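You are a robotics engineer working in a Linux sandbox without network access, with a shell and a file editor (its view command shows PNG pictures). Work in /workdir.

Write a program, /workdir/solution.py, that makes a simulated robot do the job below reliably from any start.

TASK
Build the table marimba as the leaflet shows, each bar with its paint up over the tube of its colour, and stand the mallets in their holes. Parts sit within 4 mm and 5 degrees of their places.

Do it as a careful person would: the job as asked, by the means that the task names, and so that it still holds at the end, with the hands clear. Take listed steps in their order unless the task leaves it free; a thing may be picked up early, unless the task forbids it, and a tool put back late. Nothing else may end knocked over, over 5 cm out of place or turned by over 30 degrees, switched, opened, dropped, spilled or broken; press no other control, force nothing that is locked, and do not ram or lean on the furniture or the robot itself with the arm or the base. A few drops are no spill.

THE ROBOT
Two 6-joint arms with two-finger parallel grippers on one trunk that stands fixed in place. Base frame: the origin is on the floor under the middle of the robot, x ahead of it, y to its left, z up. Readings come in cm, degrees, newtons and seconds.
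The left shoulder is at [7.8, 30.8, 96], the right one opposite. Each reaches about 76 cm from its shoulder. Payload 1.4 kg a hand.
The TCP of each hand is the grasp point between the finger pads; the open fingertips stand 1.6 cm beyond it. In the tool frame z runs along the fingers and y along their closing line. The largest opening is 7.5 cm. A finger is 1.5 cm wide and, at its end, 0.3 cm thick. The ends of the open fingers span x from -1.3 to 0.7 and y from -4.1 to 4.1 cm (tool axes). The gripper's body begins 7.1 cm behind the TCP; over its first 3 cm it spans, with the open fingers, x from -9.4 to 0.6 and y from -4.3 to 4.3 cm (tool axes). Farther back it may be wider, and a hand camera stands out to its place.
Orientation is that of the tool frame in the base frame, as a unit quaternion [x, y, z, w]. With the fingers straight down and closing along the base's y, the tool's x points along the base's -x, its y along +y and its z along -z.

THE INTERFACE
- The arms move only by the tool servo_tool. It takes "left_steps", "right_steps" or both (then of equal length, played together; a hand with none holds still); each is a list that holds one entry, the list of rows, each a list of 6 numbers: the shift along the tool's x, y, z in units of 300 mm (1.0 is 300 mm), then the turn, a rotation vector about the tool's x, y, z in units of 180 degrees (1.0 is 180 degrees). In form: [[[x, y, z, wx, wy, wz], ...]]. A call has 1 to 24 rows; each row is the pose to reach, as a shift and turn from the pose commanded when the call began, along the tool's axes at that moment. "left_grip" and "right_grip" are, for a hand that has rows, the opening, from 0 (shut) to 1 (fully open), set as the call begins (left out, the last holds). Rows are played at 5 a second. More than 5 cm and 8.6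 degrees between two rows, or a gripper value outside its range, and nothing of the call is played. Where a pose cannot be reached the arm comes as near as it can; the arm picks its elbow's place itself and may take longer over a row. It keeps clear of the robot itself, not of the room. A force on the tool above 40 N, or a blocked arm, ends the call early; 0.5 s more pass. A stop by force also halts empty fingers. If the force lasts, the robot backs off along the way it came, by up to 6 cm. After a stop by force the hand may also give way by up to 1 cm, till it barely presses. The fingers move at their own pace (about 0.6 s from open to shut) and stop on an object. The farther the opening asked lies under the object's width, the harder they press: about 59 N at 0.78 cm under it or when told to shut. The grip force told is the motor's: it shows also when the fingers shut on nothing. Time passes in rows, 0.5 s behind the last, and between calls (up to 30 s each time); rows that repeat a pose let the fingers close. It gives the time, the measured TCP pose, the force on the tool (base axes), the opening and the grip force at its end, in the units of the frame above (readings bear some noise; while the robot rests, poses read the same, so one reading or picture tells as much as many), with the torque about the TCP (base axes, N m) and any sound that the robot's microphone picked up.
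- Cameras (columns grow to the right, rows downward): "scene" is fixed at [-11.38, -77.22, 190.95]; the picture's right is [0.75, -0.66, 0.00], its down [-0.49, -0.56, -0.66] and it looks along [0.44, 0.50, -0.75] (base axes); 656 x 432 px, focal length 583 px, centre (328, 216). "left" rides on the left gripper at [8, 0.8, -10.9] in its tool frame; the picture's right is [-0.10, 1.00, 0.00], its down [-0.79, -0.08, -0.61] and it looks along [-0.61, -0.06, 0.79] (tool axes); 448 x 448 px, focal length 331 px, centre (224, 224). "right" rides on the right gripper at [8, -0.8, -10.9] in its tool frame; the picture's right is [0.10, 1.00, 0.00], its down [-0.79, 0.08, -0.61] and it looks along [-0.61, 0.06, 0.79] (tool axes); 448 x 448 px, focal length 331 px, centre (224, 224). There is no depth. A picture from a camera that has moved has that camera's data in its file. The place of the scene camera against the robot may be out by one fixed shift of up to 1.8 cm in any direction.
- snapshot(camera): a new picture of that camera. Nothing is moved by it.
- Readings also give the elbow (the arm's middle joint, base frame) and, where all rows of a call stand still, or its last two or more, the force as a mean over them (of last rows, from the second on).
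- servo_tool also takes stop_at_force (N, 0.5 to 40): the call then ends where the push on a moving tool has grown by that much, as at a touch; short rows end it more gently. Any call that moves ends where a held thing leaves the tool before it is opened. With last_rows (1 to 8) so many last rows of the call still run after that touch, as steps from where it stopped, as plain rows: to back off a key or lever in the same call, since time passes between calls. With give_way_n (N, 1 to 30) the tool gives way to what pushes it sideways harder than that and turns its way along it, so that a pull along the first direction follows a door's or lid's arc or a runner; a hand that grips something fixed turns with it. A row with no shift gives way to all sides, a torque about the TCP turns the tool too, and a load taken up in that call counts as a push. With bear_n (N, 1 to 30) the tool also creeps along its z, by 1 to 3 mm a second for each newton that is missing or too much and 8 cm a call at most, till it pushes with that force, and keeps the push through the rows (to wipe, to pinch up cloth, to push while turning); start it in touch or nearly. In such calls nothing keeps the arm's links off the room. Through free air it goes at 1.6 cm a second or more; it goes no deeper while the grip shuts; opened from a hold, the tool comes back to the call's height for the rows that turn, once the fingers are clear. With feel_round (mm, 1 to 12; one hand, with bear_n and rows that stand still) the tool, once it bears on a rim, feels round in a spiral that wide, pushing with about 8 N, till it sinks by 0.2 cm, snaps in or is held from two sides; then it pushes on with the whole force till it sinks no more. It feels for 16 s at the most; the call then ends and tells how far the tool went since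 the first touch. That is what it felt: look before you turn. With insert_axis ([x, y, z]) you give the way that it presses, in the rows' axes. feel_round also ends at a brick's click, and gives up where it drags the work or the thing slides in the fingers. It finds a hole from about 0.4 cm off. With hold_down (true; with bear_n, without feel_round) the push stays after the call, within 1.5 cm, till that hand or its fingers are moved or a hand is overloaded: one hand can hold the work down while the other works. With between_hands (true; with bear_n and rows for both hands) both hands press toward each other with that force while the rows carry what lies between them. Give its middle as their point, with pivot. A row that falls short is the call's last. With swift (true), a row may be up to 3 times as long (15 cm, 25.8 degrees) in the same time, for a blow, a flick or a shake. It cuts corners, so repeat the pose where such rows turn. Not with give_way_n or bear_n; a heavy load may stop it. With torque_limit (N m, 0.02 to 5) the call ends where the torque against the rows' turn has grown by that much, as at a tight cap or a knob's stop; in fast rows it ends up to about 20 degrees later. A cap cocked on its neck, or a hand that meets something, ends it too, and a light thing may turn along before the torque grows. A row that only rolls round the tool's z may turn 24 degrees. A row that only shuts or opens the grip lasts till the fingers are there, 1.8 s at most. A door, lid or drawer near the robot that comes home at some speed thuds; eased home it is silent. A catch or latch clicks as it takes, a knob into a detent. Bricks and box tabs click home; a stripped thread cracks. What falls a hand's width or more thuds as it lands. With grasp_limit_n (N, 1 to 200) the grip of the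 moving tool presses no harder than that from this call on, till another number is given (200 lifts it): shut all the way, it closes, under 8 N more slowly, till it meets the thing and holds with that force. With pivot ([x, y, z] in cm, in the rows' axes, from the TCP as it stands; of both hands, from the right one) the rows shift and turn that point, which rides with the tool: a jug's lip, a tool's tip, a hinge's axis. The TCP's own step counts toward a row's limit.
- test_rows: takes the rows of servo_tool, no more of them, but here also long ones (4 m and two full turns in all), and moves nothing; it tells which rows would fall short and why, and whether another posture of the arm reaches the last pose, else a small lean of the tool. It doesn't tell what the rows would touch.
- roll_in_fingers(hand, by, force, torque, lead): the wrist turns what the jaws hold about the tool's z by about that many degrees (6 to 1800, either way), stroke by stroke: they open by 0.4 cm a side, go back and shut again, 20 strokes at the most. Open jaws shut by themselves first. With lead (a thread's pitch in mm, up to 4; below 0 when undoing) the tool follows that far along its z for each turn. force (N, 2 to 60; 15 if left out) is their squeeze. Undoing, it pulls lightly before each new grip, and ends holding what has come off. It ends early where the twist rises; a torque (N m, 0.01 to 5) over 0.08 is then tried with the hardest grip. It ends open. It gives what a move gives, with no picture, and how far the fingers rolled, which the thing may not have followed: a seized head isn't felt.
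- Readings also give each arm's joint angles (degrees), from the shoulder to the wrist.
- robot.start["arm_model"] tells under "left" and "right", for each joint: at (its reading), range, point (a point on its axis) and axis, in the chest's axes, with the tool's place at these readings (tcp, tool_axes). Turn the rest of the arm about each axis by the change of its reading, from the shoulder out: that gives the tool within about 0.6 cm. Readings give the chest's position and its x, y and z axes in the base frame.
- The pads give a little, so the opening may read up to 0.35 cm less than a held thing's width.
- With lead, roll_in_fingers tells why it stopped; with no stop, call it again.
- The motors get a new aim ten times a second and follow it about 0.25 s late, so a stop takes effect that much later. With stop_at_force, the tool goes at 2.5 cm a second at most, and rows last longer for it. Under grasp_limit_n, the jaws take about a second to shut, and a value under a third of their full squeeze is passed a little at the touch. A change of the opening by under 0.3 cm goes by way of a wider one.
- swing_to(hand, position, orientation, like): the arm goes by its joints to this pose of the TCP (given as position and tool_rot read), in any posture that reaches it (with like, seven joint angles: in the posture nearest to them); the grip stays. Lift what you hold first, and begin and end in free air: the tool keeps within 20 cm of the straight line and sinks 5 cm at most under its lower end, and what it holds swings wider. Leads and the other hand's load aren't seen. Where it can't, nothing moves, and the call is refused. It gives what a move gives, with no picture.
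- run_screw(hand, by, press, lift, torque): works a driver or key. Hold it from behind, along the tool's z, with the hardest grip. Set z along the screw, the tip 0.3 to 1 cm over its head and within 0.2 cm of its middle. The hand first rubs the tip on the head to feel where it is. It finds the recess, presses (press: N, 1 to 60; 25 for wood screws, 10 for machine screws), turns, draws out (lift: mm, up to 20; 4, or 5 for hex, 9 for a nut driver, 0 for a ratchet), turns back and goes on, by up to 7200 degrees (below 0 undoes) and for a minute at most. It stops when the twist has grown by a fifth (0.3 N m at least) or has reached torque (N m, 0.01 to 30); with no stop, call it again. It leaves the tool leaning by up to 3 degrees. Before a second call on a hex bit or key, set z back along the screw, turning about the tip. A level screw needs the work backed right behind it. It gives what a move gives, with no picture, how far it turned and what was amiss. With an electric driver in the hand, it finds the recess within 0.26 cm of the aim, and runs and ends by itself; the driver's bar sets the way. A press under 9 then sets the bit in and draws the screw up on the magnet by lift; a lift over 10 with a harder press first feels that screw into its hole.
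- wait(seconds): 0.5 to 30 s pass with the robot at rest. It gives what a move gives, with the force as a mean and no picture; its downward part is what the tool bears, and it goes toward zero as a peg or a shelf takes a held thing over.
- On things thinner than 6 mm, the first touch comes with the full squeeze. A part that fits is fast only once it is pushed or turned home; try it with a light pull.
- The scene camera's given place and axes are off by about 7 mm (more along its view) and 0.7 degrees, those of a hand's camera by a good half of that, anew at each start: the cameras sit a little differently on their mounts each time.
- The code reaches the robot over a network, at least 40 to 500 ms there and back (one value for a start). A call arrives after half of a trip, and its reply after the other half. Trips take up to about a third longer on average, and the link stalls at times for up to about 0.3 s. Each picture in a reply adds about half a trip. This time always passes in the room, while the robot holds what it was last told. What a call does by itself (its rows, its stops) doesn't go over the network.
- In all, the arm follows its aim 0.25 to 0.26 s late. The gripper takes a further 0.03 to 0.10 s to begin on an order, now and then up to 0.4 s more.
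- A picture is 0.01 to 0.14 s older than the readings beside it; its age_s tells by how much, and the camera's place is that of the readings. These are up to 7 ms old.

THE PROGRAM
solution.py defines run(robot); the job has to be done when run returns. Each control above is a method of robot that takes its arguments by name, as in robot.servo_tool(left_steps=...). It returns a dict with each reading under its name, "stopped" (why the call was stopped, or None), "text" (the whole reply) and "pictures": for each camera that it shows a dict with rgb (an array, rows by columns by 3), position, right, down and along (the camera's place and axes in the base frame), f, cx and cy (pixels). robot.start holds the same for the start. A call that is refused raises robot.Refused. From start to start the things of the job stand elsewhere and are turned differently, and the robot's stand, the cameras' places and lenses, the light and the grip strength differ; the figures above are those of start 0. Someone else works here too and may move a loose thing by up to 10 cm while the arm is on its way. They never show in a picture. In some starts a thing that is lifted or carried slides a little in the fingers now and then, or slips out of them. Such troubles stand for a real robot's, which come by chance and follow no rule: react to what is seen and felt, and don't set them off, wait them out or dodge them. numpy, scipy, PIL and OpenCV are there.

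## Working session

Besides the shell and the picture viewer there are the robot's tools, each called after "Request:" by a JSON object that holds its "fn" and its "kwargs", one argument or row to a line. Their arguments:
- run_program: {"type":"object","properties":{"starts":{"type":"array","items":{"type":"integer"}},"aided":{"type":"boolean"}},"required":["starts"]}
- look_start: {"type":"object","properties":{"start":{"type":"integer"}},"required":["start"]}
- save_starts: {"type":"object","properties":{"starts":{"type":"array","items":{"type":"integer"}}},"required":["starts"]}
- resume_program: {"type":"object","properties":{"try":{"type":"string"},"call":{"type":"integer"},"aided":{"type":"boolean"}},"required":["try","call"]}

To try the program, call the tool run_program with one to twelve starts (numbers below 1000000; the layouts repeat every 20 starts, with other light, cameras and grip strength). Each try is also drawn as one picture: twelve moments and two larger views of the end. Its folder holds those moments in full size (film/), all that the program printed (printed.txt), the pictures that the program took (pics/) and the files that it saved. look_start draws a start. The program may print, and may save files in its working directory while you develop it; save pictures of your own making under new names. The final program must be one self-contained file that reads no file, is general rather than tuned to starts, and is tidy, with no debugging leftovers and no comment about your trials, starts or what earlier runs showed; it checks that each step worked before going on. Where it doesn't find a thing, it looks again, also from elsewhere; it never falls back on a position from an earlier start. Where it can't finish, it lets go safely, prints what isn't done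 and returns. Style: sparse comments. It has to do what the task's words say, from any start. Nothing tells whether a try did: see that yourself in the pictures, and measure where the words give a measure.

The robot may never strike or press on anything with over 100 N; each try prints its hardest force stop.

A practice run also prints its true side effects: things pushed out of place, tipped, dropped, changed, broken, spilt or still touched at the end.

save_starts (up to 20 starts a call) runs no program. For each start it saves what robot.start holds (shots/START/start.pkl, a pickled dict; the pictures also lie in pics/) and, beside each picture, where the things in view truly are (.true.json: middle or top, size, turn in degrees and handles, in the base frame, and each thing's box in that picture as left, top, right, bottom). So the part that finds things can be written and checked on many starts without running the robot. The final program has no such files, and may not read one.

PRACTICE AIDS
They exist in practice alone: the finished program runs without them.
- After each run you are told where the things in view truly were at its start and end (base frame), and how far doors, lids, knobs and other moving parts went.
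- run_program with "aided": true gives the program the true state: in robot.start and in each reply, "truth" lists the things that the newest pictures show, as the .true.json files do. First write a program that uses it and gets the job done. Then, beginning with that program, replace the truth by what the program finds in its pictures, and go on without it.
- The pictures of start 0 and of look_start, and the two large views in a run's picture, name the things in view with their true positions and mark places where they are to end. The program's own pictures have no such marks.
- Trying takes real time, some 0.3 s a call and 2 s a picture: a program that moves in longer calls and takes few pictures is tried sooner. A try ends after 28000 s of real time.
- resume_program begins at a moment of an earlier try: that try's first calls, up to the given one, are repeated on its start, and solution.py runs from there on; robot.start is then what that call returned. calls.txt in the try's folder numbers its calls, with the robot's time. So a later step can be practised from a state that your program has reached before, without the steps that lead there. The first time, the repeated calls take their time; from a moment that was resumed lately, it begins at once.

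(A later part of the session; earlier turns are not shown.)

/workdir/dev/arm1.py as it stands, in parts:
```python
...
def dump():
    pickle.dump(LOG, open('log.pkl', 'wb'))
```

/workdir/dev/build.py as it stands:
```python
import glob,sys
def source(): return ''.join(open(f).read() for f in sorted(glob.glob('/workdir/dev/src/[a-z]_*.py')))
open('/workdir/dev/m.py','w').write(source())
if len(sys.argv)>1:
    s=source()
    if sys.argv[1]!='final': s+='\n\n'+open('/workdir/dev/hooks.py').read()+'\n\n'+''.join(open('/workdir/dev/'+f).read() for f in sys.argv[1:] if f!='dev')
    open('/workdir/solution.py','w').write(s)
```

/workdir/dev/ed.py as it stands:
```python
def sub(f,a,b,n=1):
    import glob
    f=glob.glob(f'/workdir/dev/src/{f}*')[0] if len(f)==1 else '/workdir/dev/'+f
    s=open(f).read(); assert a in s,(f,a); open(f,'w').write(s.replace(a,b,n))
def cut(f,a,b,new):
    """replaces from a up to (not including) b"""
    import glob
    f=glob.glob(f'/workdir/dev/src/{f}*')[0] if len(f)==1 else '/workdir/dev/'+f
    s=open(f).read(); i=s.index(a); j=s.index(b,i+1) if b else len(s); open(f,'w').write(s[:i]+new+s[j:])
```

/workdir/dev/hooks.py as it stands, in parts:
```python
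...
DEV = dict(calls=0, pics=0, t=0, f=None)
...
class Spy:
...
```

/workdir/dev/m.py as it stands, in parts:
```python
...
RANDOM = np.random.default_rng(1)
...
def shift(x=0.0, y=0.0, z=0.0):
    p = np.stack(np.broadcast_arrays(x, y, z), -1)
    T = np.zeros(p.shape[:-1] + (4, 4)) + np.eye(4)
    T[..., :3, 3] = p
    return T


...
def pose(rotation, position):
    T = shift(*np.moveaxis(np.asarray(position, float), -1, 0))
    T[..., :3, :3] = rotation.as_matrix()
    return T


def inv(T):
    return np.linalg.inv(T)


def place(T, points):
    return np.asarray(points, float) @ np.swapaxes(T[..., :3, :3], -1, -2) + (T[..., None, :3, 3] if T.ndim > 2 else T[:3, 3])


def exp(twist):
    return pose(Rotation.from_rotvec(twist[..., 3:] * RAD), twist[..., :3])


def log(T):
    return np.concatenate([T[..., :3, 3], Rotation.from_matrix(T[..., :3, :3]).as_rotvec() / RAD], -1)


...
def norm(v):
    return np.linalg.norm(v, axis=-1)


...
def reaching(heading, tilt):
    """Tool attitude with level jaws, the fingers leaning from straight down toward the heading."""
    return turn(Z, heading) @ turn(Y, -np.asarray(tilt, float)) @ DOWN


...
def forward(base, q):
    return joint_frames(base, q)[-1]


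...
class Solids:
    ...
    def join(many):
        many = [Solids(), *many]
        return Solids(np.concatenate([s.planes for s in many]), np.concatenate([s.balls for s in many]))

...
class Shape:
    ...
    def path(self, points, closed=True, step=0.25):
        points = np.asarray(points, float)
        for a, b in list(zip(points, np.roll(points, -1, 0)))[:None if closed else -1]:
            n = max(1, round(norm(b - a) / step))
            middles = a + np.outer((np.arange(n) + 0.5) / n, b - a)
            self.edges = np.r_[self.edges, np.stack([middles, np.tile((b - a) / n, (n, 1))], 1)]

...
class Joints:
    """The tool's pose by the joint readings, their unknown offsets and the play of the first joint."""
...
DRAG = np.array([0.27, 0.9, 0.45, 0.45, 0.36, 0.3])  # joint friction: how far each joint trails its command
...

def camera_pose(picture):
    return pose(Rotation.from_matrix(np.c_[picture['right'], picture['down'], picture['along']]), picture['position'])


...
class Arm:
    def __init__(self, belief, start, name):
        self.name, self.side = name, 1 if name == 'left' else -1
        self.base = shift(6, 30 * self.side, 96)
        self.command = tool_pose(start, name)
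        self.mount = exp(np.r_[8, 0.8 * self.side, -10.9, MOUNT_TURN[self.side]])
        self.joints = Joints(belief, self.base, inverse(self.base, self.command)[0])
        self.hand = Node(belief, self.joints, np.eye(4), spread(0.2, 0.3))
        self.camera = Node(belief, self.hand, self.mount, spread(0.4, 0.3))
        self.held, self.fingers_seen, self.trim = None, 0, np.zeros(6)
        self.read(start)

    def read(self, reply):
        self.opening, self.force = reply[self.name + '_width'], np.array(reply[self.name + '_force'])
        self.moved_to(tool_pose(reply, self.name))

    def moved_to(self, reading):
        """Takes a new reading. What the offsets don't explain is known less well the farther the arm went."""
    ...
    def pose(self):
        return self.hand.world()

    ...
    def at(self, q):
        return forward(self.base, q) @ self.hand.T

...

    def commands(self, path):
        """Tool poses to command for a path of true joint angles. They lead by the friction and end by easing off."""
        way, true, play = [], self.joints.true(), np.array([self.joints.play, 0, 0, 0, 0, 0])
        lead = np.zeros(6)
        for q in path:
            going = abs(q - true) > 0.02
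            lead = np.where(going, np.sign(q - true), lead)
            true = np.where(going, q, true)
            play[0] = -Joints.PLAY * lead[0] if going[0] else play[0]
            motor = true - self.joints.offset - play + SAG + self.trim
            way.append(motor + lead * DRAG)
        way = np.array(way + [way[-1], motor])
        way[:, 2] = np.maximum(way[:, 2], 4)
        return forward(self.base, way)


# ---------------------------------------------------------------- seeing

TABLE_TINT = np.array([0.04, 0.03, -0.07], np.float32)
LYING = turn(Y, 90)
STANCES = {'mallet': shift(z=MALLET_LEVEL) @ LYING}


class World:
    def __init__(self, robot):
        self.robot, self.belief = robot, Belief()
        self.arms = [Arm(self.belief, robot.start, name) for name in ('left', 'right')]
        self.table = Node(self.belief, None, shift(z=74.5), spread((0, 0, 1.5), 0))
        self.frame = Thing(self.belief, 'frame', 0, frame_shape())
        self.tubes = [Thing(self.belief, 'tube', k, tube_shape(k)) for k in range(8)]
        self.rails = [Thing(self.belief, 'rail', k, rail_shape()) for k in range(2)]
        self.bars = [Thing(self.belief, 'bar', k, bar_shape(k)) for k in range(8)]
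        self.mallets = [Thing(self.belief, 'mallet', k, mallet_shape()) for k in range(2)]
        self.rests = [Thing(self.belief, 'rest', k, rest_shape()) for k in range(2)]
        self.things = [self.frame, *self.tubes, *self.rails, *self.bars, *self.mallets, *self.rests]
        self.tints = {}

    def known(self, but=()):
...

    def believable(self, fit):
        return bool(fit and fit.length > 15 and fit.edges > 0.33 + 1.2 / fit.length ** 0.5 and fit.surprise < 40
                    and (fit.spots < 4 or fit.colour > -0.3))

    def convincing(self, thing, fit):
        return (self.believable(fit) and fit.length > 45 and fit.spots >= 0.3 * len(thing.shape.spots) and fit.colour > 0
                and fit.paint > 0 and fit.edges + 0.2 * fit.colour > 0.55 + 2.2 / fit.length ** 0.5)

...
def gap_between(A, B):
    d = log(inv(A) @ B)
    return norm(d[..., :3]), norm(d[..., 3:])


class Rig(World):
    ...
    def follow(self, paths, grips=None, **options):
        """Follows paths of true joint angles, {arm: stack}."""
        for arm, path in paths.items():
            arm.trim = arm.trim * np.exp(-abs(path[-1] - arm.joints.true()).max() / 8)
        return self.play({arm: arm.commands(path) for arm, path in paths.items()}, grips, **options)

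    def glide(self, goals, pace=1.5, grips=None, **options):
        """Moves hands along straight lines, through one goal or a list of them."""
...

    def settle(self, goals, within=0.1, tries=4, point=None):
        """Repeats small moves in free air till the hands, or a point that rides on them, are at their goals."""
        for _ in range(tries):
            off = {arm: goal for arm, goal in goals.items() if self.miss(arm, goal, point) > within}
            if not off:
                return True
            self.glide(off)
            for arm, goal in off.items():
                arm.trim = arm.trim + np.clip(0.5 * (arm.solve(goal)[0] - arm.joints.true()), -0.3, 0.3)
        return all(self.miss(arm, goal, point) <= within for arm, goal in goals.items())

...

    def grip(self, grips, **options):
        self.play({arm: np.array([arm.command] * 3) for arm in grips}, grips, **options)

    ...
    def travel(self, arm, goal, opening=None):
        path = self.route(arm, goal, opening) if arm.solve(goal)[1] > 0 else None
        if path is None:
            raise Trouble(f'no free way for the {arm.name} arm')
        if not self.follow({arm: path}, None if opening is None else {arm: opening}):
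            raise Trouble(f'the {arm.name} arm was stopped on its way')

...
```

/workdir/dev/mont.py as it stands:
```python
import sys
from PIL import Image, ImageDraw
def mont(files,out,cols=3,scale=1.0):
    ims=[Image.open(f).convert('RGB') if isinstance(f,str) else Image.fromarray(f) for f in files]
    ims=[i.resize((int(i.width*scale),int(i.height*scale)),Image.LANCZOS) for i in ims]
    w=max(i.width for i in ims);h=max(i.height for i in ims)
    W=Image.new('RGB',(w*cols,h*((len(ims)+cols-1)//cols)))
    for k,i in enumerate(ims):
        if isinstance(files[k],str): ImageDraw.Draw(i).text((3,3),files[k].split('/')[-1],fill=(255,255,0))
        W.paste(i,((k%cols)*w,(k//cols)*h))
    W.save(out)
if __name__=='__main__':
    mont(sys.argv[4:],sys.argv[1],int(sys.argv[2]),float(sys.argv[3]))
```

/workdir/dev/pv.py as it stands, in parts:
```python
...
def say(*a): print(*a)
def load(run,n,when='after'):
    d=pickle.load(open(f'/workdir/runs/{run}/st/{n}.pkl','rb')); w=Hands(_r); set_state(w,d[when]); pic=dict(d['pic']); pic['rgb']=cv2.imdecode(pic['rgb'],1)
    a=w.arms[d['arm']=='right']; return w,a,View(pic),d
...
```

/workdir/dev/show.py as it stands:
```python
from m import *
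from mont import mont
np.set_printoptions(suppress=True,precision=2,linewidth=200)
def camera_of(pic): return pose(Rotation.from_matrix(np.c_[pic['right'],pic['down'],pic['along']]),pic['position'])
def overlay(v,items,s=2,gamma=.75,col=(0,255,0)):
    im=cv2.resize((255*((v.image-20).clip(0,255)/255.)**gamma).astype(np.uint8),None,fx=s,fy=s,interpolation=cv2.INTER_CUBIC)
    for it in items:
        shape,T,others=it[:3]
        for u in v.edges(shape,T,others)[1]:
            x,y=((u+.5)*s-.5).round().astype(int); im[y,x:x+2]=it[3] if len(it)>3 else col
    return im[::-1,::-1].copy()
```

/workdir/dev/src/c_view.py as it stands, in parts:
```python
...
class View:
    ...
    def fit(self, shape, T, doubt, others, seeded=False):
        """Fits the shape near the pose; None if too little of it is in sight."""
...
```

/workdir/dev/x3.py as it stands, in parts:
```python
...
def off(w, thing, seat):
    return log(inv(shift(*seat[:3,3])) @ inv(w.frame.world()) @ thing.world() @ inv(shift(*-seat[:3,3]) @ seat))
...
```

```bash
cd /workdir/dev; python - <<'E'
from show import *
import pickle
base=shift(6,30,96)
def rec(k): return pickle.load(open(f'../runs/007_start{k}/rec.pkl','rb'))
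for k in (4,5):
    R=rec(k); c=np.array([r[1][0] for r in R]); a=np.array([r[2] for r in R]); print('variant',k)
    for j in range(6): print(j,' '.join(f'{v:5.2f}' for v in (c-a)[:25,j]))
    d=log(inv(forward(base,c))@forward(base,a)); d[:,:3]=forward(base,a)[:,:3,3]-forward(base,c)[:,:3,3]
    for j in range(6): print('xyzrrr'[j],' '.join(f'{v:5.2f}' for v in d[:25,j]-d[:25,j].mean()))
for k in (6,):
    R=rec(k); c=np.array([r[1][0] for r in R]); a=np.array([r[2] for r in R]); print('variant',k)
    for j in range(6): print(j,' '.join(f'{v:5.2f}' for v in (c-a)[:30,j]))
E
```

```text
variant 4
0  0.23  0.07  0.22  0.17  0.19  0.24  0.26  0.31  0.24  0.16  0.22  0.07  0.23  0.28  0.32  0.21  0.23  0.20  0.14  0.26  0.26  0.21  0.16  0.16  0.17
1 -1.50 -1.17 -0.82 -0.89 -0.86 -0.82 -0.83 -0.55 -0.51 -0.48 -0.71 -0.73 -0.78 -0.82 -0.88 -0.92 -0.77 -0.63 -0.70 -0.74 -0.94 -0.75 -0.83 -0.73 -1.02
2  1.11  0.92  0.04  0.26 -0.03  0.00 -0.11 -0.55 -0.47 -0.40  0.06 -0.00  0.04  0.07 -0.00  0.05 -0.22 -0.37 -0.20 -0.34  0.18 -0.07  0.07 -0.22  0.33
3 -1.28 -1.02 -0.38 -0.26 -0.13 -0.11 -0.07  0.33  0.08  0.10 -0.23 -0.21 -0.29 -0.03  0.00  0.05 -0.01  0.29  0.11  0.21 -0.05  0.04 -0.07  0.17 -0.25
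4  0.58  0.73  0.55  0.60  0.56  0.31  0.47  0.40  0.34  0.47  0.35  0.55  0.23  0.16  0.30  0.39  0.36  0.29  0.46  0.13  0.28  0.42  0.28  0.38  0.19
5  0.51  0.53  0.47  0.53  0.52  0.46  0.62  0.51  0.34  0.50  0.62  0.43  0.52  0.41  0.56  0.51  0.49  0.34  0.44  0.46  0.40  0.53  0.27  0.36  0.54
x -0.10 -0.03 -0.10  0.02 -0.03 -0.01 -0.05 -0.05 -0.09 -0.04 -0.02 -0.01 -0.04  0.04  0.02  0.08 -0.03  0.04  0.04  0.01  0.08  0.04  0.07  0.06  0.10
y -0.04  0.06 -0.03 -0.02 -0.02 -0.01 -0.05 -0.09  0.00  0.04  0.02  0.10  0.04 -0.03 -0.09 -0.02 -0.00  0.02  0.04  0.01 -0.06 -0.02  0.05  0.03  0.08
z -0.22  0.04 -0.04  0.06 -0.07 -0.00 -0.08 -0.00  0.04  0.12  0.12  0.05  0.02  0.06 -0.04 -0.04 -0.08  0.03  0.02 -0.08  0.01  0.04  0.04  0.00 -0.02
r  0.08  0.19  0.14  0.19  0.15 -0.05  0.10  0.11 -0.02  0.08 -0.02  0.05 -0.16 -0.15 -0.00  0.01 -0.04 -0.07  0.04 -0.22 -0.06  0.05 -0.14 -0.03 -0.25
r  0.75  0.39  0.25  0.00  0.12 -0.02  0.10 -0.15 -0.04 -0.14 -0.06  0.05  0.06 -0.18 -0.07 -0.10  0.06 -0.23 -0.11 -0.11 -0.14 -0.12 -0.11 -0.15 -0.03
r  0.16 -0.00  0.03  0.01  0.03  0.00  0.19  0.07 -0.12 -0.03  0.14 -0.14  0.08 -0.04  0.15  0.03  0.05 -0.18 -0.10  0.02 -0.05  0.04 -0.25 -0.17  0.06
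variant 5
0  0.24  0.34  0.29  0.40  0.34  0.33  0.26  0.31  0.40  0.23  0.27  0.33  0.24  0.20  0.28  0.27  0.36  0.34  0.42  0.37  0.32  0.31  0.33  0.37  0.36
1 -0.95 -0.93 -1.04 -1.13 -0.76 -0.80 -0.84 -0.93 -0.80 -0.69 -0.81 -0.96 -0.60 -0.70 -0.84 -0.81 -0.90 -1.04 -0.77 -0.83 -0.91 -0.93 -1.15 -0.68 -0.79
2 -0.05 -0.14 -0.02  0.06 -0.30 -0.19 -0.24 -0.14 -0.19 -0.49 -0.28  0.00 -0.47 -0.36 -0.13 -0.17 -0.06  0.08 -0.08  0.01  0.08  0.08  0.44 -0.21 -0.07
3 -0.52 -0.49 -0.59 -0.64  0.13 -0.07 -0.03 -0.14  0.19  0.28  0.07 -0.23  0.18  0.09 -0.20 -0.03 -0.14 -0.29 -0.02 -0.12 -0.24 -0.22 -0.50  0.10 -0.02
4  0.80  0.34  0.50  0.28  0.44  0.42  0.20  0.33  0.29  0.41  0.40  0.18  0.36  0.52  0.19  0.25  0.35  0.20  0.12  0.32  0.35  0.36  0.32  0.32  0.45
5  0.55  0.26  0.36  0.34  0.43  0.43  0.22  0.35  0.46  0.33  0.41  0.55  0.35  0.44  0.36  0.12  0.23  0.17  0.17  0.38  0.16  0.30  0.28  0.42  0.50
x -0.14 -0.16 -0.15 -0.15  0.01 -0.02  0.01 -0.01  0.06  0.04  0.03  0.01  0.02  0.02 -0.00  0.04  0.01  0.02  0.04  0.04  0.04  0.05  0.07  0.06  0.06
y  0.01  0.02  0.03 -0.02 -0.05 -0.03  0.09  0.01 -0.09  0.06  0.03  0.05  0.07  0.07  0.09  0.05 -0.06 -0.00 -0.07 -0.06 -0.03 -0.02 -0.04 -0.06 -0.08
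z -0.14 -0.16 -0.22 -0.26  0.04  0.03 -0.03 -0.08  0.09  0.02 -0.01 -0.04  0.10  0.04  0.00  0.04 -0.01 -0.09  0.15  0.11  0.06  0.04  0.00  0.17  0.12
r  0.33 -0.06  0.05 -0.11  0.15  0.11 -0.18 -0.03  0.07  0.04  0.04 -0.17  0.00  0.11 -0.19 -0.12  0.03 -0.17 -0.11  0.04  0.00  0.00 -0.05  0.06  0.16
r  0.47  0.44  0.55  0.56 -0.16 -0.04 -0.04  0.08 -0.31 -0.20 -0.08  0.03 -0.22 -0.10  0.02 -0.13 -0.01  0.11 -0.29 -0.17 -0.05 -0.04  0.08 -0.32 -0.20
r  0.20 -0.00  0.08  0.15  0.06  0.08 -0.17  0.02  0.11 -0.12  0.01  0.23 -0.09 -0.01  0.00 -0.27 -0.08 -0.12 -0.13  0.06 -0.17 -0.04 -0.02  0.07  0.15
variant 6
0  0.58  0.53  0.57  0.56  0.56  0.54  0.54  0.53  0.52  0.51  0.51  0.50  0.50  0.49  0.49 -0.25 -0.21 -0.20 -0.19 -0.20 -0.19 -0.18 -0.17 -0.17 -0.17 -0.13 -0.12 -0.11 -0.10 -0.09
1 -1.15 -1.17 -1.22 -1.21 -1.25 -1.24 -1.24 -1.22 -1.21 -1.20 -1.20 -1.19 -1.19 -1.14 -1.15  1.30  1.30  1.29  1.31  1.26  1.24  1.23  1.22  1.06  1.06  1.09  1.08  1.06  1.05  1.04
2  0.38  0.44  0.53  0.51  0.62  0.60  0.60  0.58  0.58  0.56  0.56  0.57  0.57  0.50  0.53 -1.55 -1.65 -1.63 -1.67 -1.55 -1.52 -1.53 -1.51 -1.16 -1.16 -1.24 -1.24 -1.22 -1.19 -1.17
3 -0.48 -0.51 -0.59 -0.58 -0.65 -0.64 -0.64 -0.63 -0.65 -0.64 -0.64 -0.65 -0.65 -0.63 -0.67  1.07  1.16  1.15  1.16  1.10  1.09  1.10  1.09  0.81  0.81  0.85  0.86  0.85  0.84  0.83
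4  0.20  0.23  0.06  0.07  0.07  0.08  0.08  0.08  0.09  0.10  0.10  0.10  0.10  0.12  0.07 -0.38 -0.41 -0.41 -0.42 -0.41 -0.42 -0.43 -0.43 -0.37 -0.37 -0.40 -0.40 -0.41 -0.42 -0.43
5  0.23  0.27  0.17  0.18  0.18  0.19  0.19  0.19  0.20  0.21  0.21  0.22  0.22  0.23  0.12 -0.55 -0.58 -0.58 -0.59 -0.58 -0.59 -0.60 -0.60 -0.52 -0.52 -0.55 -0.56 -0.56 -0.57 -0.58
```

```bash
cd /workdir/dev; python - <<'E'
from ed import *
cut('f',"    def believable(","    def convincing(",'''    def believable(self, fit):
        return bool(fit and fit.length > 15 and fit.surprise < 40 and fit.edges + 0.1 * min(fit.colour, 0) > 0.36 + 1.2 / fit.length ** 0.5)

''')
cut('e',"DRAG =","\n\ndef camera_pose",'''DRAG = np.array([[0.27, 0.8, 0.25, 0.45, 0.36, 0.32], [0.27, 1.0, 0.7, 0.45, 0.36, 0.32]])  # how far joints trail, going up and down
JITTER = np.array([0.1, 0.12, 0.25, 0.14, 0.07, 0.07])
SHOULDER = np.eye(6)[1]
''')
sub('e',"self.held, self.fingers_seen, self.trim = None, 0, np.zeros(6)","self.held, self.fingers_seen, self.drag = None, 0, DRAG.copy()")
cut('e',"    def commands(",None,'''    def commands(self, path):
        """Tool poses to command for a path of true joint angles. They lead by the friction and end by easing off."""
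        way, true, play = [], self.joints.true(), np.array([self.joints.play, 0, 0, 0, 0, 0])
        lead = np.zeros(6)
        for q in path:
            going = abs(q - true) > 0.02
            lead = np.where(going, np.sign(q - true), lead)
            true = np.where(going, q, true)
            play[0] = -Joints.PLAY * lead[0] if going[0] else play[0]
            motor = true - self.joints.offset - play + (self.drag[0] - self.drag[1]) / 2
            way.append(motor + lead * self.drag.mean(0))
        way = np.array(way + [way[-1], motor])
        way[:, 2] = np.maximum(way[:, 2], 4)
        return forward(self.base, way)

    def correction(self, goal, points, slack, dropping=False):
        """The turns of the fewest joints that bring points of the hand to where the goal has them, and the miss in units of slack.

        Joints at rest are locked by their friction, while each that moves adds its jitter.
        If dropping, the shoulder is going to lower the hand later, so what it can mend is no miss.
        """
        T = self.at(self.joints.true() + np.r_[np.zeros((1, 6)), 0.2 * np.eye(6)])
        errors = np.c_[((place(T, points) - place(goal, points)) / slack[:3]).reshape(7, -1) / len(points) ** 0.5,
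                       log(inv(goal) @ T)[:, 3:] / slack[3]]
        error, slopes = errors[0], (errors[1:] - errors[0]) / 0.2
        way = dropping * slopes[1] / norm(slopes[1]) ** 2
        rest, moves = error - error @ way * slopes[1], slopes - np.outer(slopes @ way, slopes[1])
        used = np.array(list(itertools.product((0, 1), [0, 1 - dropping], *[(0, 1)] * 4)))
        turns = -np.linalg.pinv(moves.T * used[:, None], 1e-6) @ rest
        turns = turns[(norm(rest + turns @ moves) ** 2 + used @ (JITTER * norm(moves)) ** 2).argmin()]
        return turns - (error + turns @ slopes) @ way * SHOULDER, norm(rest)

    def learn_drag(self, turns, short):
        for k, sign in enumerate((1, -1)):
            self.drag[k] += (sign * turns > 0.02) * np.clip(0.3 * sign * short, -0.12, 0.12)
        self.drag = np.clip(self.drag, DRAG - 0.4, DRAG + 0.5)
''')
sub('g','''        for arm, path in paths.items():
            arm.trim = arm.trim * np.exp(-abs(path[-1] - arm.joints.true()).max() / 8)
''','')
cut('g',"    def settle(","    def grip(",'''    def settle(self, goals, slack, points=None, above=0.0, tries=6):
        """Small moves in free air till the hands are at their goals, or a drop of the shoulder by a height away from them."""
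        points = points or {arm: np.zeros((1, 3)) for arm in goals}
        for _ in range(tries):
            aims = {}
            for arm, goal in goals.items():
                turns, miss = arm.correction(goal, points[arm], slack, above > 0)
                if above:
                    lift = above / arm.lever()
                    turns[1] = 0 if 0.5 * lift < turns[1] < 1.8 * lift else turns[1] - lift
                if miss > 1 and abs(turns).max() > 0.02 or above and turns[1]:
                    aims[arm] = turns, arm.joints.true() + turns
            if not aims:
                return True
            self.follow({arm: q[None] for arm, (_, q) in aims.items()})
            for arm, (turns, q) in aims.items():
                arm.learn_drag(turns, q - arm.joints.true())
        return False

''')
sub('e',"    def learn_drag(",'''    def lever(self):
        """How far the hand sinks for a degree of the shoulder."""
        return (self.pose() - self.at(self.joints.true() + SHOULDER))[Z, 3]

    def learn_drag(''')
E
cat > x4.py <<'E'
def run(robot):
    w = Rig(Spy(robot)); V = int(_os.getcwd().split('start')[-1]); rec = []; res = []
    fo = Rig.follow
    def spy(w, paths, *a, **k):
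        for arm, p in paths.items(): b = arm.joints.true(); d = arm.drag.copy()
        ok = fo(w, paths, *a, **k); rec.append((b, p[-1], arm.joints.true(), d, len(p))); return ok
    Rig.follow = spy
    try:
        arm = w.arms[V % 2]; s = arm.side
        T = shift(62, 10 * s, 97) @ reaching(-15 * s, 42) if V % 4 < 2 else shift(57, 20 * s, 97) @ reaching(-5 * s, 25)
        w.travel(arm, T); foot = place(inv(T), T[:3, 3] - [0, 0, 5])[None]
        for k in range(16):
            g = shift(*RANDOM.normal(size=3) * [.3, .3, .3]) @ T
            w.glide({arm: shift(z=2) @ g}); w.glide({arm: shift(z=.6) @ g}); n = len(rec)
            ok = w.settle({arm: g}, (.05, .05, .05, 1.5), {arm: foot}, .4, 8); n = len(rec) - n
            turns, miss = arm.correction(g, foot, (.05, .05, .05, 1.5), True)
            w.follow({arm: (arm.joints.true() + SHOULDER * turns[1])[None]})
            e = (place(arm.pose(), foot) - place(g, foot))[0]; res.append((ok, n, miss, *e, gap_between(g, arm.pose())[1]))
    except Exception:
        say(_tb.format_exc()); print(_tb.format_exc())
    _pk.dump((rec, res), open('rec.pkl', 'wb'))
E
python build.py x4.py; python - <<'E'
exec(open('/workdir/dev/pv.py').read().split("if __name__")[0])
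w=Rig(_r); a=w.arms[0]; T=shift(62, 10, 97) @ reaching(-15, 42); a.moved_to(T); foot=place(inv(T), T[:3, 3] - [0, 0, 5])[None]
for d in ([.1,0,-.4],[0,.1,-.4],[.2,.3,-.2],[.6,.6,0],[.02,.02,-.4]):
    t,m=a.correction(shift(*d)@T,foot,(.05,.05,.05,1.5),True); print(t,m,a.lever(),place(a.at(a.joints.true()+t),foot)-place(T,foot))
E
```

```text
[ 0.    0.46  0.   -0.28 -0.4   0.  ] 3.779717832887527 1.00296308158525 [[ 0.1  0.  -0.4]]
[ 0.    0.4   0.    0.   -0.23  0.  ] 1.6784461965581556 1.00296308158525 [[ 0.01  0.1  -0.4 ]]
[ 0.    0.26 -0.   -0.25  0.37 -0.31] 4.021364155491249 1.00296308158525 [[ 0.2  0.3 -0.2]]
[ 0.    0.21 -0.   -0.87  1.39 -0.72] 13.857953362742618 1.00296308158525 [[0.59 0.6  0.01]]
[ 0.    0.39  0.    0.   -0.32  0.27] 3.1441629323873936 1.00296308158525 [[-0.01  0.03 -0.4 ]]
```

Request:
{"fn": "run_program", "kwargs": {
  "starts": [0,1,2,3]
}}

```text
start 0: the program ran to its end; ended at 163 s after 121 calls; force stops 0; side effects: none; picture: runs/009_start0/film.png
truly, at the start (base frame, cm): marimba frame middle [63.3, -0.7, 80.5], turned -99.0 degrees; pin rail middle [44.7, -1.2, 76.2], turned -94.0 degrees; marimba mallet middle [38.4, 13.9, 76.6], turned -3.0 degrees; pin rail middle [49.2, -1.0, 76.2], turned -90.0 degrees; marimba mallet middle [37.8, -10.4, 76.6], turned -5.0 degrees; red-rimmed bamboo tube middle [45.0, 32.7, 78.2], turned -89.0 degrees; red-tipped marimba bar middle [64.4, 35.8, 74.9], turned 2.0 degrees; orange-rimmed bamboo tube middle [44.0, 25.2, 77.8], turned -90.0 degrees; orange-tipped marimba bar middle [72.7, -38.0, 74.9], turned 9.0 degrees; yellow-rimmed bamboo tube middle [44.0, -38.4, 77.4], turned -90.0 degrees; yellow-tipped marimba bar middle [50.6, 35.3, 74.9], turned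 1.0 degrees; green-rimmed bamboo tube middle [42.5, 48.1, 77.2], turned -69.0 degrees; green-tipped marimba bar middle [72.1, 34.0, 74.9], turned -10.0 degrees; teal-rimmed bamboo tube middle [38.6, -26.9, 76.9], turned -80.0 degrees; teal-tipped marimba bar middle [50.4, -34.3, 74.9], turned 3.0 degrees; blue-rimmed bamboo tube middle [39.2, 30.8, 76.6], turned -90.0 degrees
truly, at the end (base frame, cm): marimba frame middle [63.3, -0.7, 80.5], turned -99.0 degrees; pin rail middle [44.7, -1.2, 76.2], turned -94.0 degrees; marimba mallet middle [38.4, 13.9, 76.6], turned -3.0 degrees; pin rail middle [49.2, -1.0, 76.2], turned -90.0 degrees; marimba mallet middle [37.8, -10.4, 76.6], turned -5.0 degrees; red-rimmed bamboo tube middle [45.0, 32.7, 78.2], turned -89.0 degrees; red-tipped marimba bar middle [64.4, 35.8, 74.9], turned 2.0 degrees; orange-rimmed bamboo tube middle [44.0, 25.2, 77.8], turned -90.0 degrees; orange-tipped marimba bar middle [72.7, -38.0, 74.9], turned 9.0 degrees; yellow-rimmed bamboo tube middle [44.0, -38.4, 77.4], turned -90.0 degrees; yellow-tipped marimba bar middle [50.6, 35.3, 74.9], turned 1.0 degrees; green-rimmed bamboo tube middle [42.5, 48.1, 77.2], turned -69.0 degrees; green-tipped marimba bar middle [72.1, 34.0, 74.9], turned -10.0 degrees; teal-rimmed bamboo tube middle [38.6, -26.9, 76.9], turned -80.0 degrees; teal-tipped marimba bar middle [50.4, -34.3, 74.9], turned 3.0 degrees; blue-rimmed bamboo tube middle [39.2, 30.8, 76.6], turned -90.0 degrees

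start 1: the program ran to its end; ended at 150 s after 99 calls; force stops 0; side effects: none; picture: runs/009_start1/film.png
truly, at the start (base frame, cm): marimba frame middle [63.2, -1.2, 80.5], turned -84.0 degrees; pin rail middle [44.9, -0.9, 76.2], turned -93.0 degrees; marimba mallet middle [39.0, 10.3, 76.6], turned 0.0 degrees; pin rail middle [49.4, -3.6, 76.2], turned -91.0 degrees; marimba mallet middle [37.5, -11.9, 76.6], turned 4.0 degrees; red-rimmed bamboo tube middle [44.0, 36.4, 78.2], turned -90.0 degrees; red-tipped marimba bar middle [63.1, 33.6, 74.9], turned 1.0 degrees; orange-rimmed bamboo tube middle [43.3, 24.9, 77.8], turned -71.0 degrees; orange-tipped marimba bar middle [74.9, -36.2, 74.9], turned 16.0 degrees; yellow-rimmed bamboo tube middle [44.0, -38.4, 77.4], turned -90.0 degrees; yellow-tipped marimba bar middle [50.8, 34.8, 74.9], turned -6.0 degrees; green-rimmed bamboo tube middle [49.7, 50.6, 77.2], turned -109.0 degrees; green-tipped marimba bar middle [68.9, 33.6, 74.9], turned -2.0 degrees; teal-rimmed bamboo tube middle [43.1, -26.6, 76.9], turned -72.0 degrees; teal-tipped marimba bar middle [49.5, -39.2, 74.9], turned -1.0 degrees; blue-rimmed bamboo tube middle [36.8, 30.0, 76.6], turned -96.0 degrees
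truly, at the end (base frame, cm): marimba frame middle [63.2, -1.2, 80.5], turned -84.0 degrees; pin rail middle [44.9, -0.9, 76.2], turned -93.0 degrees; marimba mallet middle [39.0, 10.3, 76.6], turned 0.0 degrees; pin rail middle [49.4, -3.6, 76.2], turned -91.0 degrees; marimba mallet middle [37.5, -11.9, 76.6], turned 4.0 degrees; red-rimmed bamboo tube middle [44.0, 36.4, 78.2], turned -90.0 degrees; red-tipped marimba bar middle [63.1, 33.6, 74.9], turned 1.0 degrees; orange-rimmed bamboo tube middle [43.3, 24.9, 77.8], turned -71.0 degrees; orange-tipped marimba bar middle [74.9, -36.2, 74.9], turned 16.0 degrees; yellow-rimmed bamboo tube middle [44.0, -38.4, 77.4], turned -90.0 degrees; yellow-tipped marimba bar middle [50.8, 34.8, 74.9], turned -6.0 degrees; green-rimmed bamboo tube middle [49.7, 50.6, 77.2], turned -109.0 degrees; green-tipped marimba bar middle [68.9, 33.6, 74.9], turned -2.0 degrees; teal-rimmed bamboo tube middle [43.1, -26.6, 76.9], turned -72.0 degrees; teal-tipped marimba bar middle [49.5, -39.2, 74.9], turned -1.0 degrees; blue-rimmed bamboo tube middle [36.8, 30.0, 76.6], turned -96.0 degrees

start 2: the program ran to its end; ended at 113 s after 81 calls; force stops 0; side effects: none; picture: runs/009_start2/film.png
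truly, at the start (base frame, cm): marimba frame middle [62.3, 1.1, 80.5], turned -86.0 degrees; pin rail middle [45.0, -1.8, 76.2], turned -88.0 degrees; marimba mallet middle [38.2, 11.9, 76.6], turned 7.0 degrees; pin rail middle [50.2, -2.2, 76.2], turned -89.0 degrees; marimba mallet middle [36.5, -15.0, 76.6], turned -1.0 degrees; red-rimmed bamboo tube middle [44.0, 36.4, 78.2], turned -90.0 degrees; red-tipped marimba bar middle [64.2, 35.1, 74.9], turned 7.0 degrees; orange-rimmed bamboo tube middle [49.0, 23.9, 77.8], turned -86.0 degrees; orange-tipped marimba bar middle [70.4, -40.9, 74.9], turned 2.0 degrees; yellow-rimmed bamboo tube middle [44.0, -38.4, 77.4], turned -90.0 degrees; yellow-tipped marimba bar middle [50.3, 37.8, 74.9], turned -3.0 degrees; green-rimmed bamboo tube middle [44.2, 42.4, 77.2], turned -90.0 degrees; green-tipped marimba bar middle [74.9, 34.7, 74.9], turned -16.0 degrees; teal-rimmed bamboo tube middle [45.3, -27.6, 76.9], turned -89.0 degrees; teal-tipped marimba bar middle [50.9, -33.5, 74.9], turned -2.0 degrees; blue-rimmed bamboo tube middle [41.5, 30.7, 76.6], turned -92.0 degrees
truly, at the end (base frame, cm): marimba frame middle [62.3, 1.1, 80.5], turned -86.0 degrees; pin rail middle [45.0, -1.8, 76.2], turned -88.0 degrees; marimba mallet middle [38.2, 11.9, 76.6], turned 7.0 degrees; pin rail middle [50.2, -2.2, 76.2], turned -89.0 degrees; marimba mallet middle [36.5, -15.0, 76.6], turned -1.0 degrees; red-rimmed bamboo tube middle [44.0, 36.4, 78.2], turned -90.0 degrees; red-tipped marimba bar middle [64.2, 35.1, 74.9], turned 7.0 degrees; orange-rimmed bamboo tube middle [49.0, 23.9, 77.8], turned -86.0 degrees; orange-tipped marimba bar middle [70.4, -40.9, 74.9], turned 2.0 degrees; yellow-rimmed bamboo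 tube middle [44.0, -38.4, 77.4], turned -90.0 degrees; yellow-tipped marimba bar middle [50.3, 37.8, 74.9], turned -3.0 degrees; green-rimmed bamboo tube middle [44.2, 42.4, 77.2], turned -90.0 degrees; green-tipped marimba bar middle [74.9, 34.7, 74.9], turned -16.0 degrees; teal-rimmed bamboo tube middle [45.3, -27.6, 76.9], turned -89.0 degrees; teal-tipped marimba bar middle [50.9, -33.5, 74.9], turned -2.0 degrees; blue-rimmed bamboo tube middle [41.5, 30.7, 76.6], turned -92.0 degrees
Traceback (most recent call last):
  File "solution.py", line 1232, in run
    w.glide({arm: shift(z=2) @ g}); w.glide({arm: shift(z=.6) @ g}); n = len(rec)
    ~~~~~~~^^^^^^^^^^^^^^^^^^^^^^^
  File "solution.py", line 931, in glide
    raise Trouble(f'the {arm.name} arm cannot reach that far')
<run_path>.Trouble: the left arm cannot reach that far

start 3: the program ran to its end; ended at 105 s after 78 calls; force stops 0; side effects: none; picture: runs/009_start3/film.png
truly, at the start (base frame, cm): marimba frame middle [62.8, 0.8, 80.5], turned -100.0 degrees; pin rail middle [44.2, -2.0, 76.2], turned -93.0 degrees; marimba mallet middle [38.2, 10.2, 76.6], turned -6.0 degrees; pin rail middle [49.2, -1.0, 76.2], turned -90.0 degrees; marimba mallet middle [38.7, -13.1, 76.6], turned -3.0 degrees; red-rimmed bamboo tube middle [45.4, 35.5, 78.2], turned -83.0 degrees; red-tipped marimba bar middle [62.8, 35.0, 74.9], turned 0.0 degrees; orange-rimmed bamboo tube middle [42.1, 24.3, 77.8], turned -85.0 degrees; orange-tipped marimba bar middle [74.7, -37.9, 74.9], turned 22.0 degrees; yellow-rimmed bamboo tube middle [41.0, -38.4, 77.4], turned -94.0 degrees; yellow-tipped marimba bar middle [51.8, 37.2, 74.9], turned 2.0 degrees; green-rimmed bamboo tube middle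 [45.0, 45.9, 77.2], turned -73.0 degrees; green-tipped marimba bar middle [74.3, 32.3, 74.9], turned -34.0 degrees; teal-rimmed bamboo tube middle [42.7, -27.3, 76.9], turned -88.0 degrees; teal-tipped marimba bar middle [49.8, -40.4, 74.9], turned 0.0 degrees; blue-rimmed bamboo tube middle [37.9, 34.2, 76.6], turned -104.0 degrees
truly, at the end (base frame, cm): marimba frame middle [62.8, 0.8, 80.5], turned -100.0 degrees; pin rail middle [44.2, -2.0, 76.2], turned -93.0 degrees; marimba mallet middle [38.2, 10.2, 76.6], turned -6.0 degrees; pin rail middle [49.2, -1.0, 76.2], turned -90.0 degrees; marimba mallet middle [38.7, -13.1, 76.6], turned -3.0 degrees; red-rimmed bamboo tube middle [45.4, 35.5, 78.2], turned -83.0 degrees; red-tipped marimba bar middle [62.8, 35.0, 74.9], turned 0.0 degrees; orange-rimmed bamboo tube middle [42.1, 24.3, 77.8], turned -85.0 degrees; orange-tipped marimba bar middle [74.7, -37.9, 74.9], turned 22.0 degrees; yellow-rimmed bamboo tube middle [41.0, -38.4, 77.4], turned -94.0 degrees; yellow-tipped marimba bar middle [51.8, 37.2, 74.9], turned 2.0 degrees; green-rimmed bamboo tube middle [45.0, 45.9, 77.2], turned -73.0 degrees; green-tipped marimba bar middle [74.3, 32.3, 74.9], turned -34.0 degrees; teal-rimmed bamboo tube middle [42.7, -27.3, 76.9], turned -88.0 degrees; teal-tipped marimba bar middle [49.8, -40.4, 74.9], turned 0.0 degrees; blue-rimmed bamboo tube middle [37.9, 34.2, 76.6], turned -104.0 degrees
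Traceback (most recent call last):
  File "solution.py", line 1232, in run
    w.glide({arm: shift(z=2) @ g}); w.glide({arm: shift(z=.6) @ g}); n = len(rec)
    ~~~~~~~^^^^^^^^^^^^^^^^^^^^^^^
  File "solution.py", line 931, in glide
    raise Trouble(f'the {arm.name} arm cannot reach that far')
<run_path>.Trouble: the right arm cannot reach that far
```

```bash
cd /workdir/dev; python - <<'E'
from show import *
import pickle
for k in range(4):
    rec,res=pickle.load(open(f'../runs/009_start{k}/rec.pkl','rb')); res=np.array(res,float)
    print(k,'ok',res[:,0].mean(),'n',res[:,1].astype(int),'\n  horiz mm',(10*norm(res[:,3:5])).round(1),'z rms',res[:,5].std().round(2),res[:,5].mean().round(2),'rot',res[:,6].max().round(1)); print('  drag',rec[-1][3].ravel())
    b,t,a=(np.array([r[i] for r in rec if r[4]==1]) for i in range(3)); d=t-b; e=a-t
    for j in range(6):
        print('   ',j,' | '.join(f'n{m.sum():3d} err {e[m,j].mean():+.2f}±{e[m,j].std():.2f} stuck {np.mean(abs(a-b)[m,j]<.03):.1f}' if m.sum() else '' for m in (d[:,j]>.02,d[:,j]<-.02,abs(d[:,j])<=.02)))
E
```

```text
0 ok 0.625 n [6 1 4 8 1 8 8 8 7 0 1 8 1 2 8 1] 
  horiz mm [1.2 0.3 2.7 0.5 1.2 3.5 4.4 3.  0.5 0.2 0.8 2.2 1.5 0.9 2.5 0.5] z rms 0.21 0.3 rot 1.2
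  drag [0.27 0.94 0.25 0.05 0.5  0.44 0.27 1.14 0.7  0.52 0.37 0.44]
    0 n  3 err -0.08±0.08 stuck 0.7 | n  9 err +0.11±0.04 stuck 0.7 | n 88 err +0.00±0.01 stuck 0.9
    1 n 40 err -0.01±0.38 stuck 0.1 | n 12 err +0.03±0.32 stuck 0.1 | n 48 err +0.04±0.15 stuck 0.1
    2 n 10 err +0.39±0.68 stuck 0.0 | n  2 err -0.91±0.17 stuck 0.0 | n 88 err -0.35±0.66 stuck 0.0
    3 n 48 err +0.08±0.38 stuck 0.0 | n 17 err -0.25±0.53 stuck 0.0 | n 35 err +0.06±0.49 stuck 0.1
    4 n 13 err -0.05±0.09 stuck 0.2 | n  9 err +0.00±0.14 stuck 0.1 | n 78 err -0.00±0.08 stuck 0.3
    5 n 28 err -0.01±0.10 stuck 0.0 | n 30 err +0.00±0.14 stuck 0.0 | n 42 err +0.00±0.06 stuck 0.4
1 ok 0.8125 n [2 0 5 2 3 2 1 0 0 2 8 8 8 5 2 2] 
  horiz mm [1.7 0.8 1.1 1.  0.9 0.6 0.8 2.6 0.5 0.6 1.4 0.7 2.5 0.2 0.5 0.3] z rms 0.17 0.28 rot 0.6
  drag [0.27 0.67 0.25 0.53 0.31 0.31 0.27 1.03 0.7  0.14 0.42 0.23]
    0 n  3 err -0.12±0.13 stuck 0.3 | n  4 err +0.04±0.04 stuck 0.2 | n 66 err -0.00±0.01 stuck 0.9
    1 n 23 err -0.03±0.34 stuck 0.0 | n 23 err +0.04±0.26 stuck 0.1 | n 27 err -0.06±0.16 stuck 0.2
    2 n  5 err -0.17±0.54 stuck 0.0 | n  2 err -0.53±0.98 stuck 0.0 | n 66 err +0.04±0.51 stuck 0.1
    3 n 10 err -0.00±0.34 stuck 0.2 | n 26 err -0.03±0.27 stuck 0.0 | n 37 err +0.02±0.33 stuck 0.1
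    4 n  5 err +0.08±0.15 stuck 0.2 | n  9 err +0.04±0.12 stuck 0.0 | n 59 err +0.02±0.08 stuck 0.2
    5 n 21 err -0.00±0.11 stuck 0.0 | n 16 err -0.01±0.11 stuck 0.0 | n 36 err -0.01±0.07 stuck 0.3
2 ok 0.7 n [2 1 1 8 8 4 6 7 8 5] 
  horiz mm [0.7 0.4 1.4 1.  1.5 2.7 1.7 2.2 0.5 0.5] z rms 0.17 -0.05 rot 0.9
  drag [0.27 0.93 0.25 0.65 0.36 0.39 0.27 0.72 0.7  0.12 0.6  0.32]
    0 n  4 err -0.08±0.02 stuck 1.0 | n  2 err +0.07±0.04 stuck 1.0 | n 61 err -0.00±0.01 stuck 1.0
    1 n 11 err -0.23±0.15 stuck 0.1 | n 28 err -0.11±0.30 stuck 0.1 | n 28 err -0.04±0.17 stuck 0.0
    2 n  7 err +1.01±0.59 stuck 0.0 |  | n 60 err +0.40±0.52 stuck 0.0
    3 n  2 err -0.47±0.19 stuck 0.0 | n 35 err -0.29±0.41 stuck 0.0 | n 30 err -0.07±0.38 stuck 0.1
    4 n  8 err +0.03±0.13 stuck 0.0 | n 11 err +0.07±0.16 stuck 0.1 | n 48 err +0.01±0.09 stuck 0.2
    5 n 30 err -0.02±0.12 stuck 0.0 | n 21 err +0.01±0.11 stuck 0.0 | n 16 err +0.01±0.08 stuck 0.1
3 ok 0.5 n [8 3 0 8 8 8 0 2 2 8] 
  horiz mm [0.3 2.8 1.8 0.4 3.9 0.6 0.8 0.2 0.6 0.7] z rms 0.27 0.3 rot 1.1
  drag [0.27 0.82 0.25 0.23 0.29 0.23 0.27 1.11 0.7  0.06 0.35 0.32]
    0 n  3 err -0.12±0.09 stuck 0.7 | n  2 err +0.02±0.01 stuck 0.5 | n 58 err -0.00±0.02 stuck 0.9
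    1 n 28 err -0.02±0.47 stuck 0.0 | n 13 err +0.14±0.44 stuck 0.0 | n 22 err -0.10±0.34 stuck 0.1
    2 n  5 err -0.75±1.05 stuck 0.0 | n  1 err -0.32±0.00 stuck 0.0 | n 57 err -0.17±0.90 stuck 0.0
    3 n 26 err +0.00±0.56 stuck 0.0 | n 11 err -0.04±0.44 stuck 0.0 | n 26 err +0.03±0.52 stuck 0.0
    4 n  8 err -0.01±0.14 stuck 0.0 | n  5 err +0.01±0.07 stuck 0.0 | n 50 err +0.01±0.08 stuck 0.3
    5 n 23 err +0.02±0.10 stuck 0.0 | n 22 err -0.01±0.12 stuck 0.0 | n 18 err +0.02±0.08 stuck 0.2
```

```bash
cd /workdir/dev; cat > x5.py <<'E'
def run(robot):
    w = Rig(Spy(robot)); rec = []
    arm = w.arms[0]; T = shift(58, 14, 95) @ reaching(-10, 35)
    w.travel(arm, T, 0)
    def note(tag, pic=True):
        r = DEV['reply']; p = w.robot.snapshot(camera='left')['pictures']['left'] if pic else None
        rec.append((tag, {k: v for k, v in r.items() if k != 'pictures'}, p))
    note('start')
    for k in range(3): w.robot.wait(seconds=.5); note('wait')
    for k in range(8): w.play({arm: (arm.command @ shift(x=.002 * (-1) ** k))[None]}); note('tiny')
    for k in range(10):
        w.follow({arm: (arm.joints.true() + SHOULDER * .5 * (-1) ** (k // 2))[None]}); note('shoulder')
    for k in range(6):
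        w.follow({arm: (arm.joints.true() + np.eye(6)[5] * 2 * (-1) ** k)[None]}); note('roll')
    _pk.dump(rec, open('rec.pkl', 'wb'))
E
python build.py x5.py
```

```text
(no output)
```

Request:
{"fn": "run_program", "kwargs": {
  "starts": [0]
}}

```text
start 0: the program ran to its end; ended at 42 s after 56 calls; force stops 0; side effects: none; picture: runs/010_start0/film.png
truly, at the start (base frame, cm): marimba frame middle [63.3, -0.7, 80.5], turned -99.0 degrees; pin rail middle [44.7, -1.2, 76.2], turned -94.0 degrees; marimba mallet middle [38.4, 13.9, 76.6], turned -3.0 degrees; pin rail middle [49.2, -1.0, 76.2], turned -90.0 degrees; marimba mallet middle [37.8, -10.4, 76.6], turned -5.0 degrees; red-rimmed bamboo tube middle [45.0, 32.7, 78.2], turned -89.0 degrees; red-tipped marimba bar middle [64.4, 35.8, 74.9], turned 2.0 degrees; orange-rimmed bamboo tube middle [44.0, 25.2, 77.8], turned -90.0 degrees; orange-tipped marimba bar middle [72.7, -38.0, 74.9], turned 9.0 degrees; yellow-rimmed bamboo tube middle [44.0, -38.4, 77.4], turned -90.0 degrees; yellow-tipped marimba bar middle [50.6, 35.3, 74.9], turned 1.0 degrees; green-rimmed bamboo tube middle [42.5, 48.1, 77.2], turned -69.0 degrees; green-tipped marimba bar middle [72.1, 34.0, 74.9], turned -10.0 degrees; teal-rimmed bamboo tube middle [38.6, -26.9, 76.9], turned -80.0 degrees; teal-tipped marimba bar middle [50.4, -34.3, 74.9], turned 3.0 degrees; blue-rimmed bamboo tube middle [39.2, 30.8, 76.6], turned -90.0 degrees
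truly, at the end (base frame, cm): marimba frame middle [63.3, -0.7, 80.5], turned -99.0 degrees; pin rail middle [44.7, -1.2, 76.2], turned -94.0 degrees; marimba mallet middle [38.4, 13.9, 76.6], turned -3.0 degrees; pin rail middle [49.2, -1.0, 76.2], turned -90.0 degrees; marimba mallet middle [37.8, -10.4, 76.6], turned -5.0 degrees; red-rimmed bamboo tube middle [45.0, 32.7, 78.2], turned -89.0 degrees; red-tipped marimba bar middle [64.4, 35.8, 74.9], turned 2.0 degrees; orange-rimmed bamboo tube middle [44.0, 25.2, 77.8], turned -90.0 degrees; orange-tipped marimba bar middle [72.7, -38.0, 74.9], turned 9.0 degrees; yellow-rimmed bamboo tube middle [44.0, -38.4, 77.4], turned -90.0 degrees; yellow-tipped marimba bar middle [50.6, 35.3, 74.9], turned 1.0 degrees; green-rimmed bamboo tube middle [42.5, 48.1, 77.2], turned -69.0 degrees; green-tipped marimba bar middle [72.1, 34.0, 74.9], turned -10.0 degrees; teal-rimmed bamboo tube middle [38.6, -26.9, 76.9], turned -80.0 degrees; teal-tipped marimba bar middle [50.4, -34.3, 74.9], turned 3.0 degrees; blue-rimmed bamboo tube middle [39.2, 30.8, 76.6], turned -90.0 degrees
```

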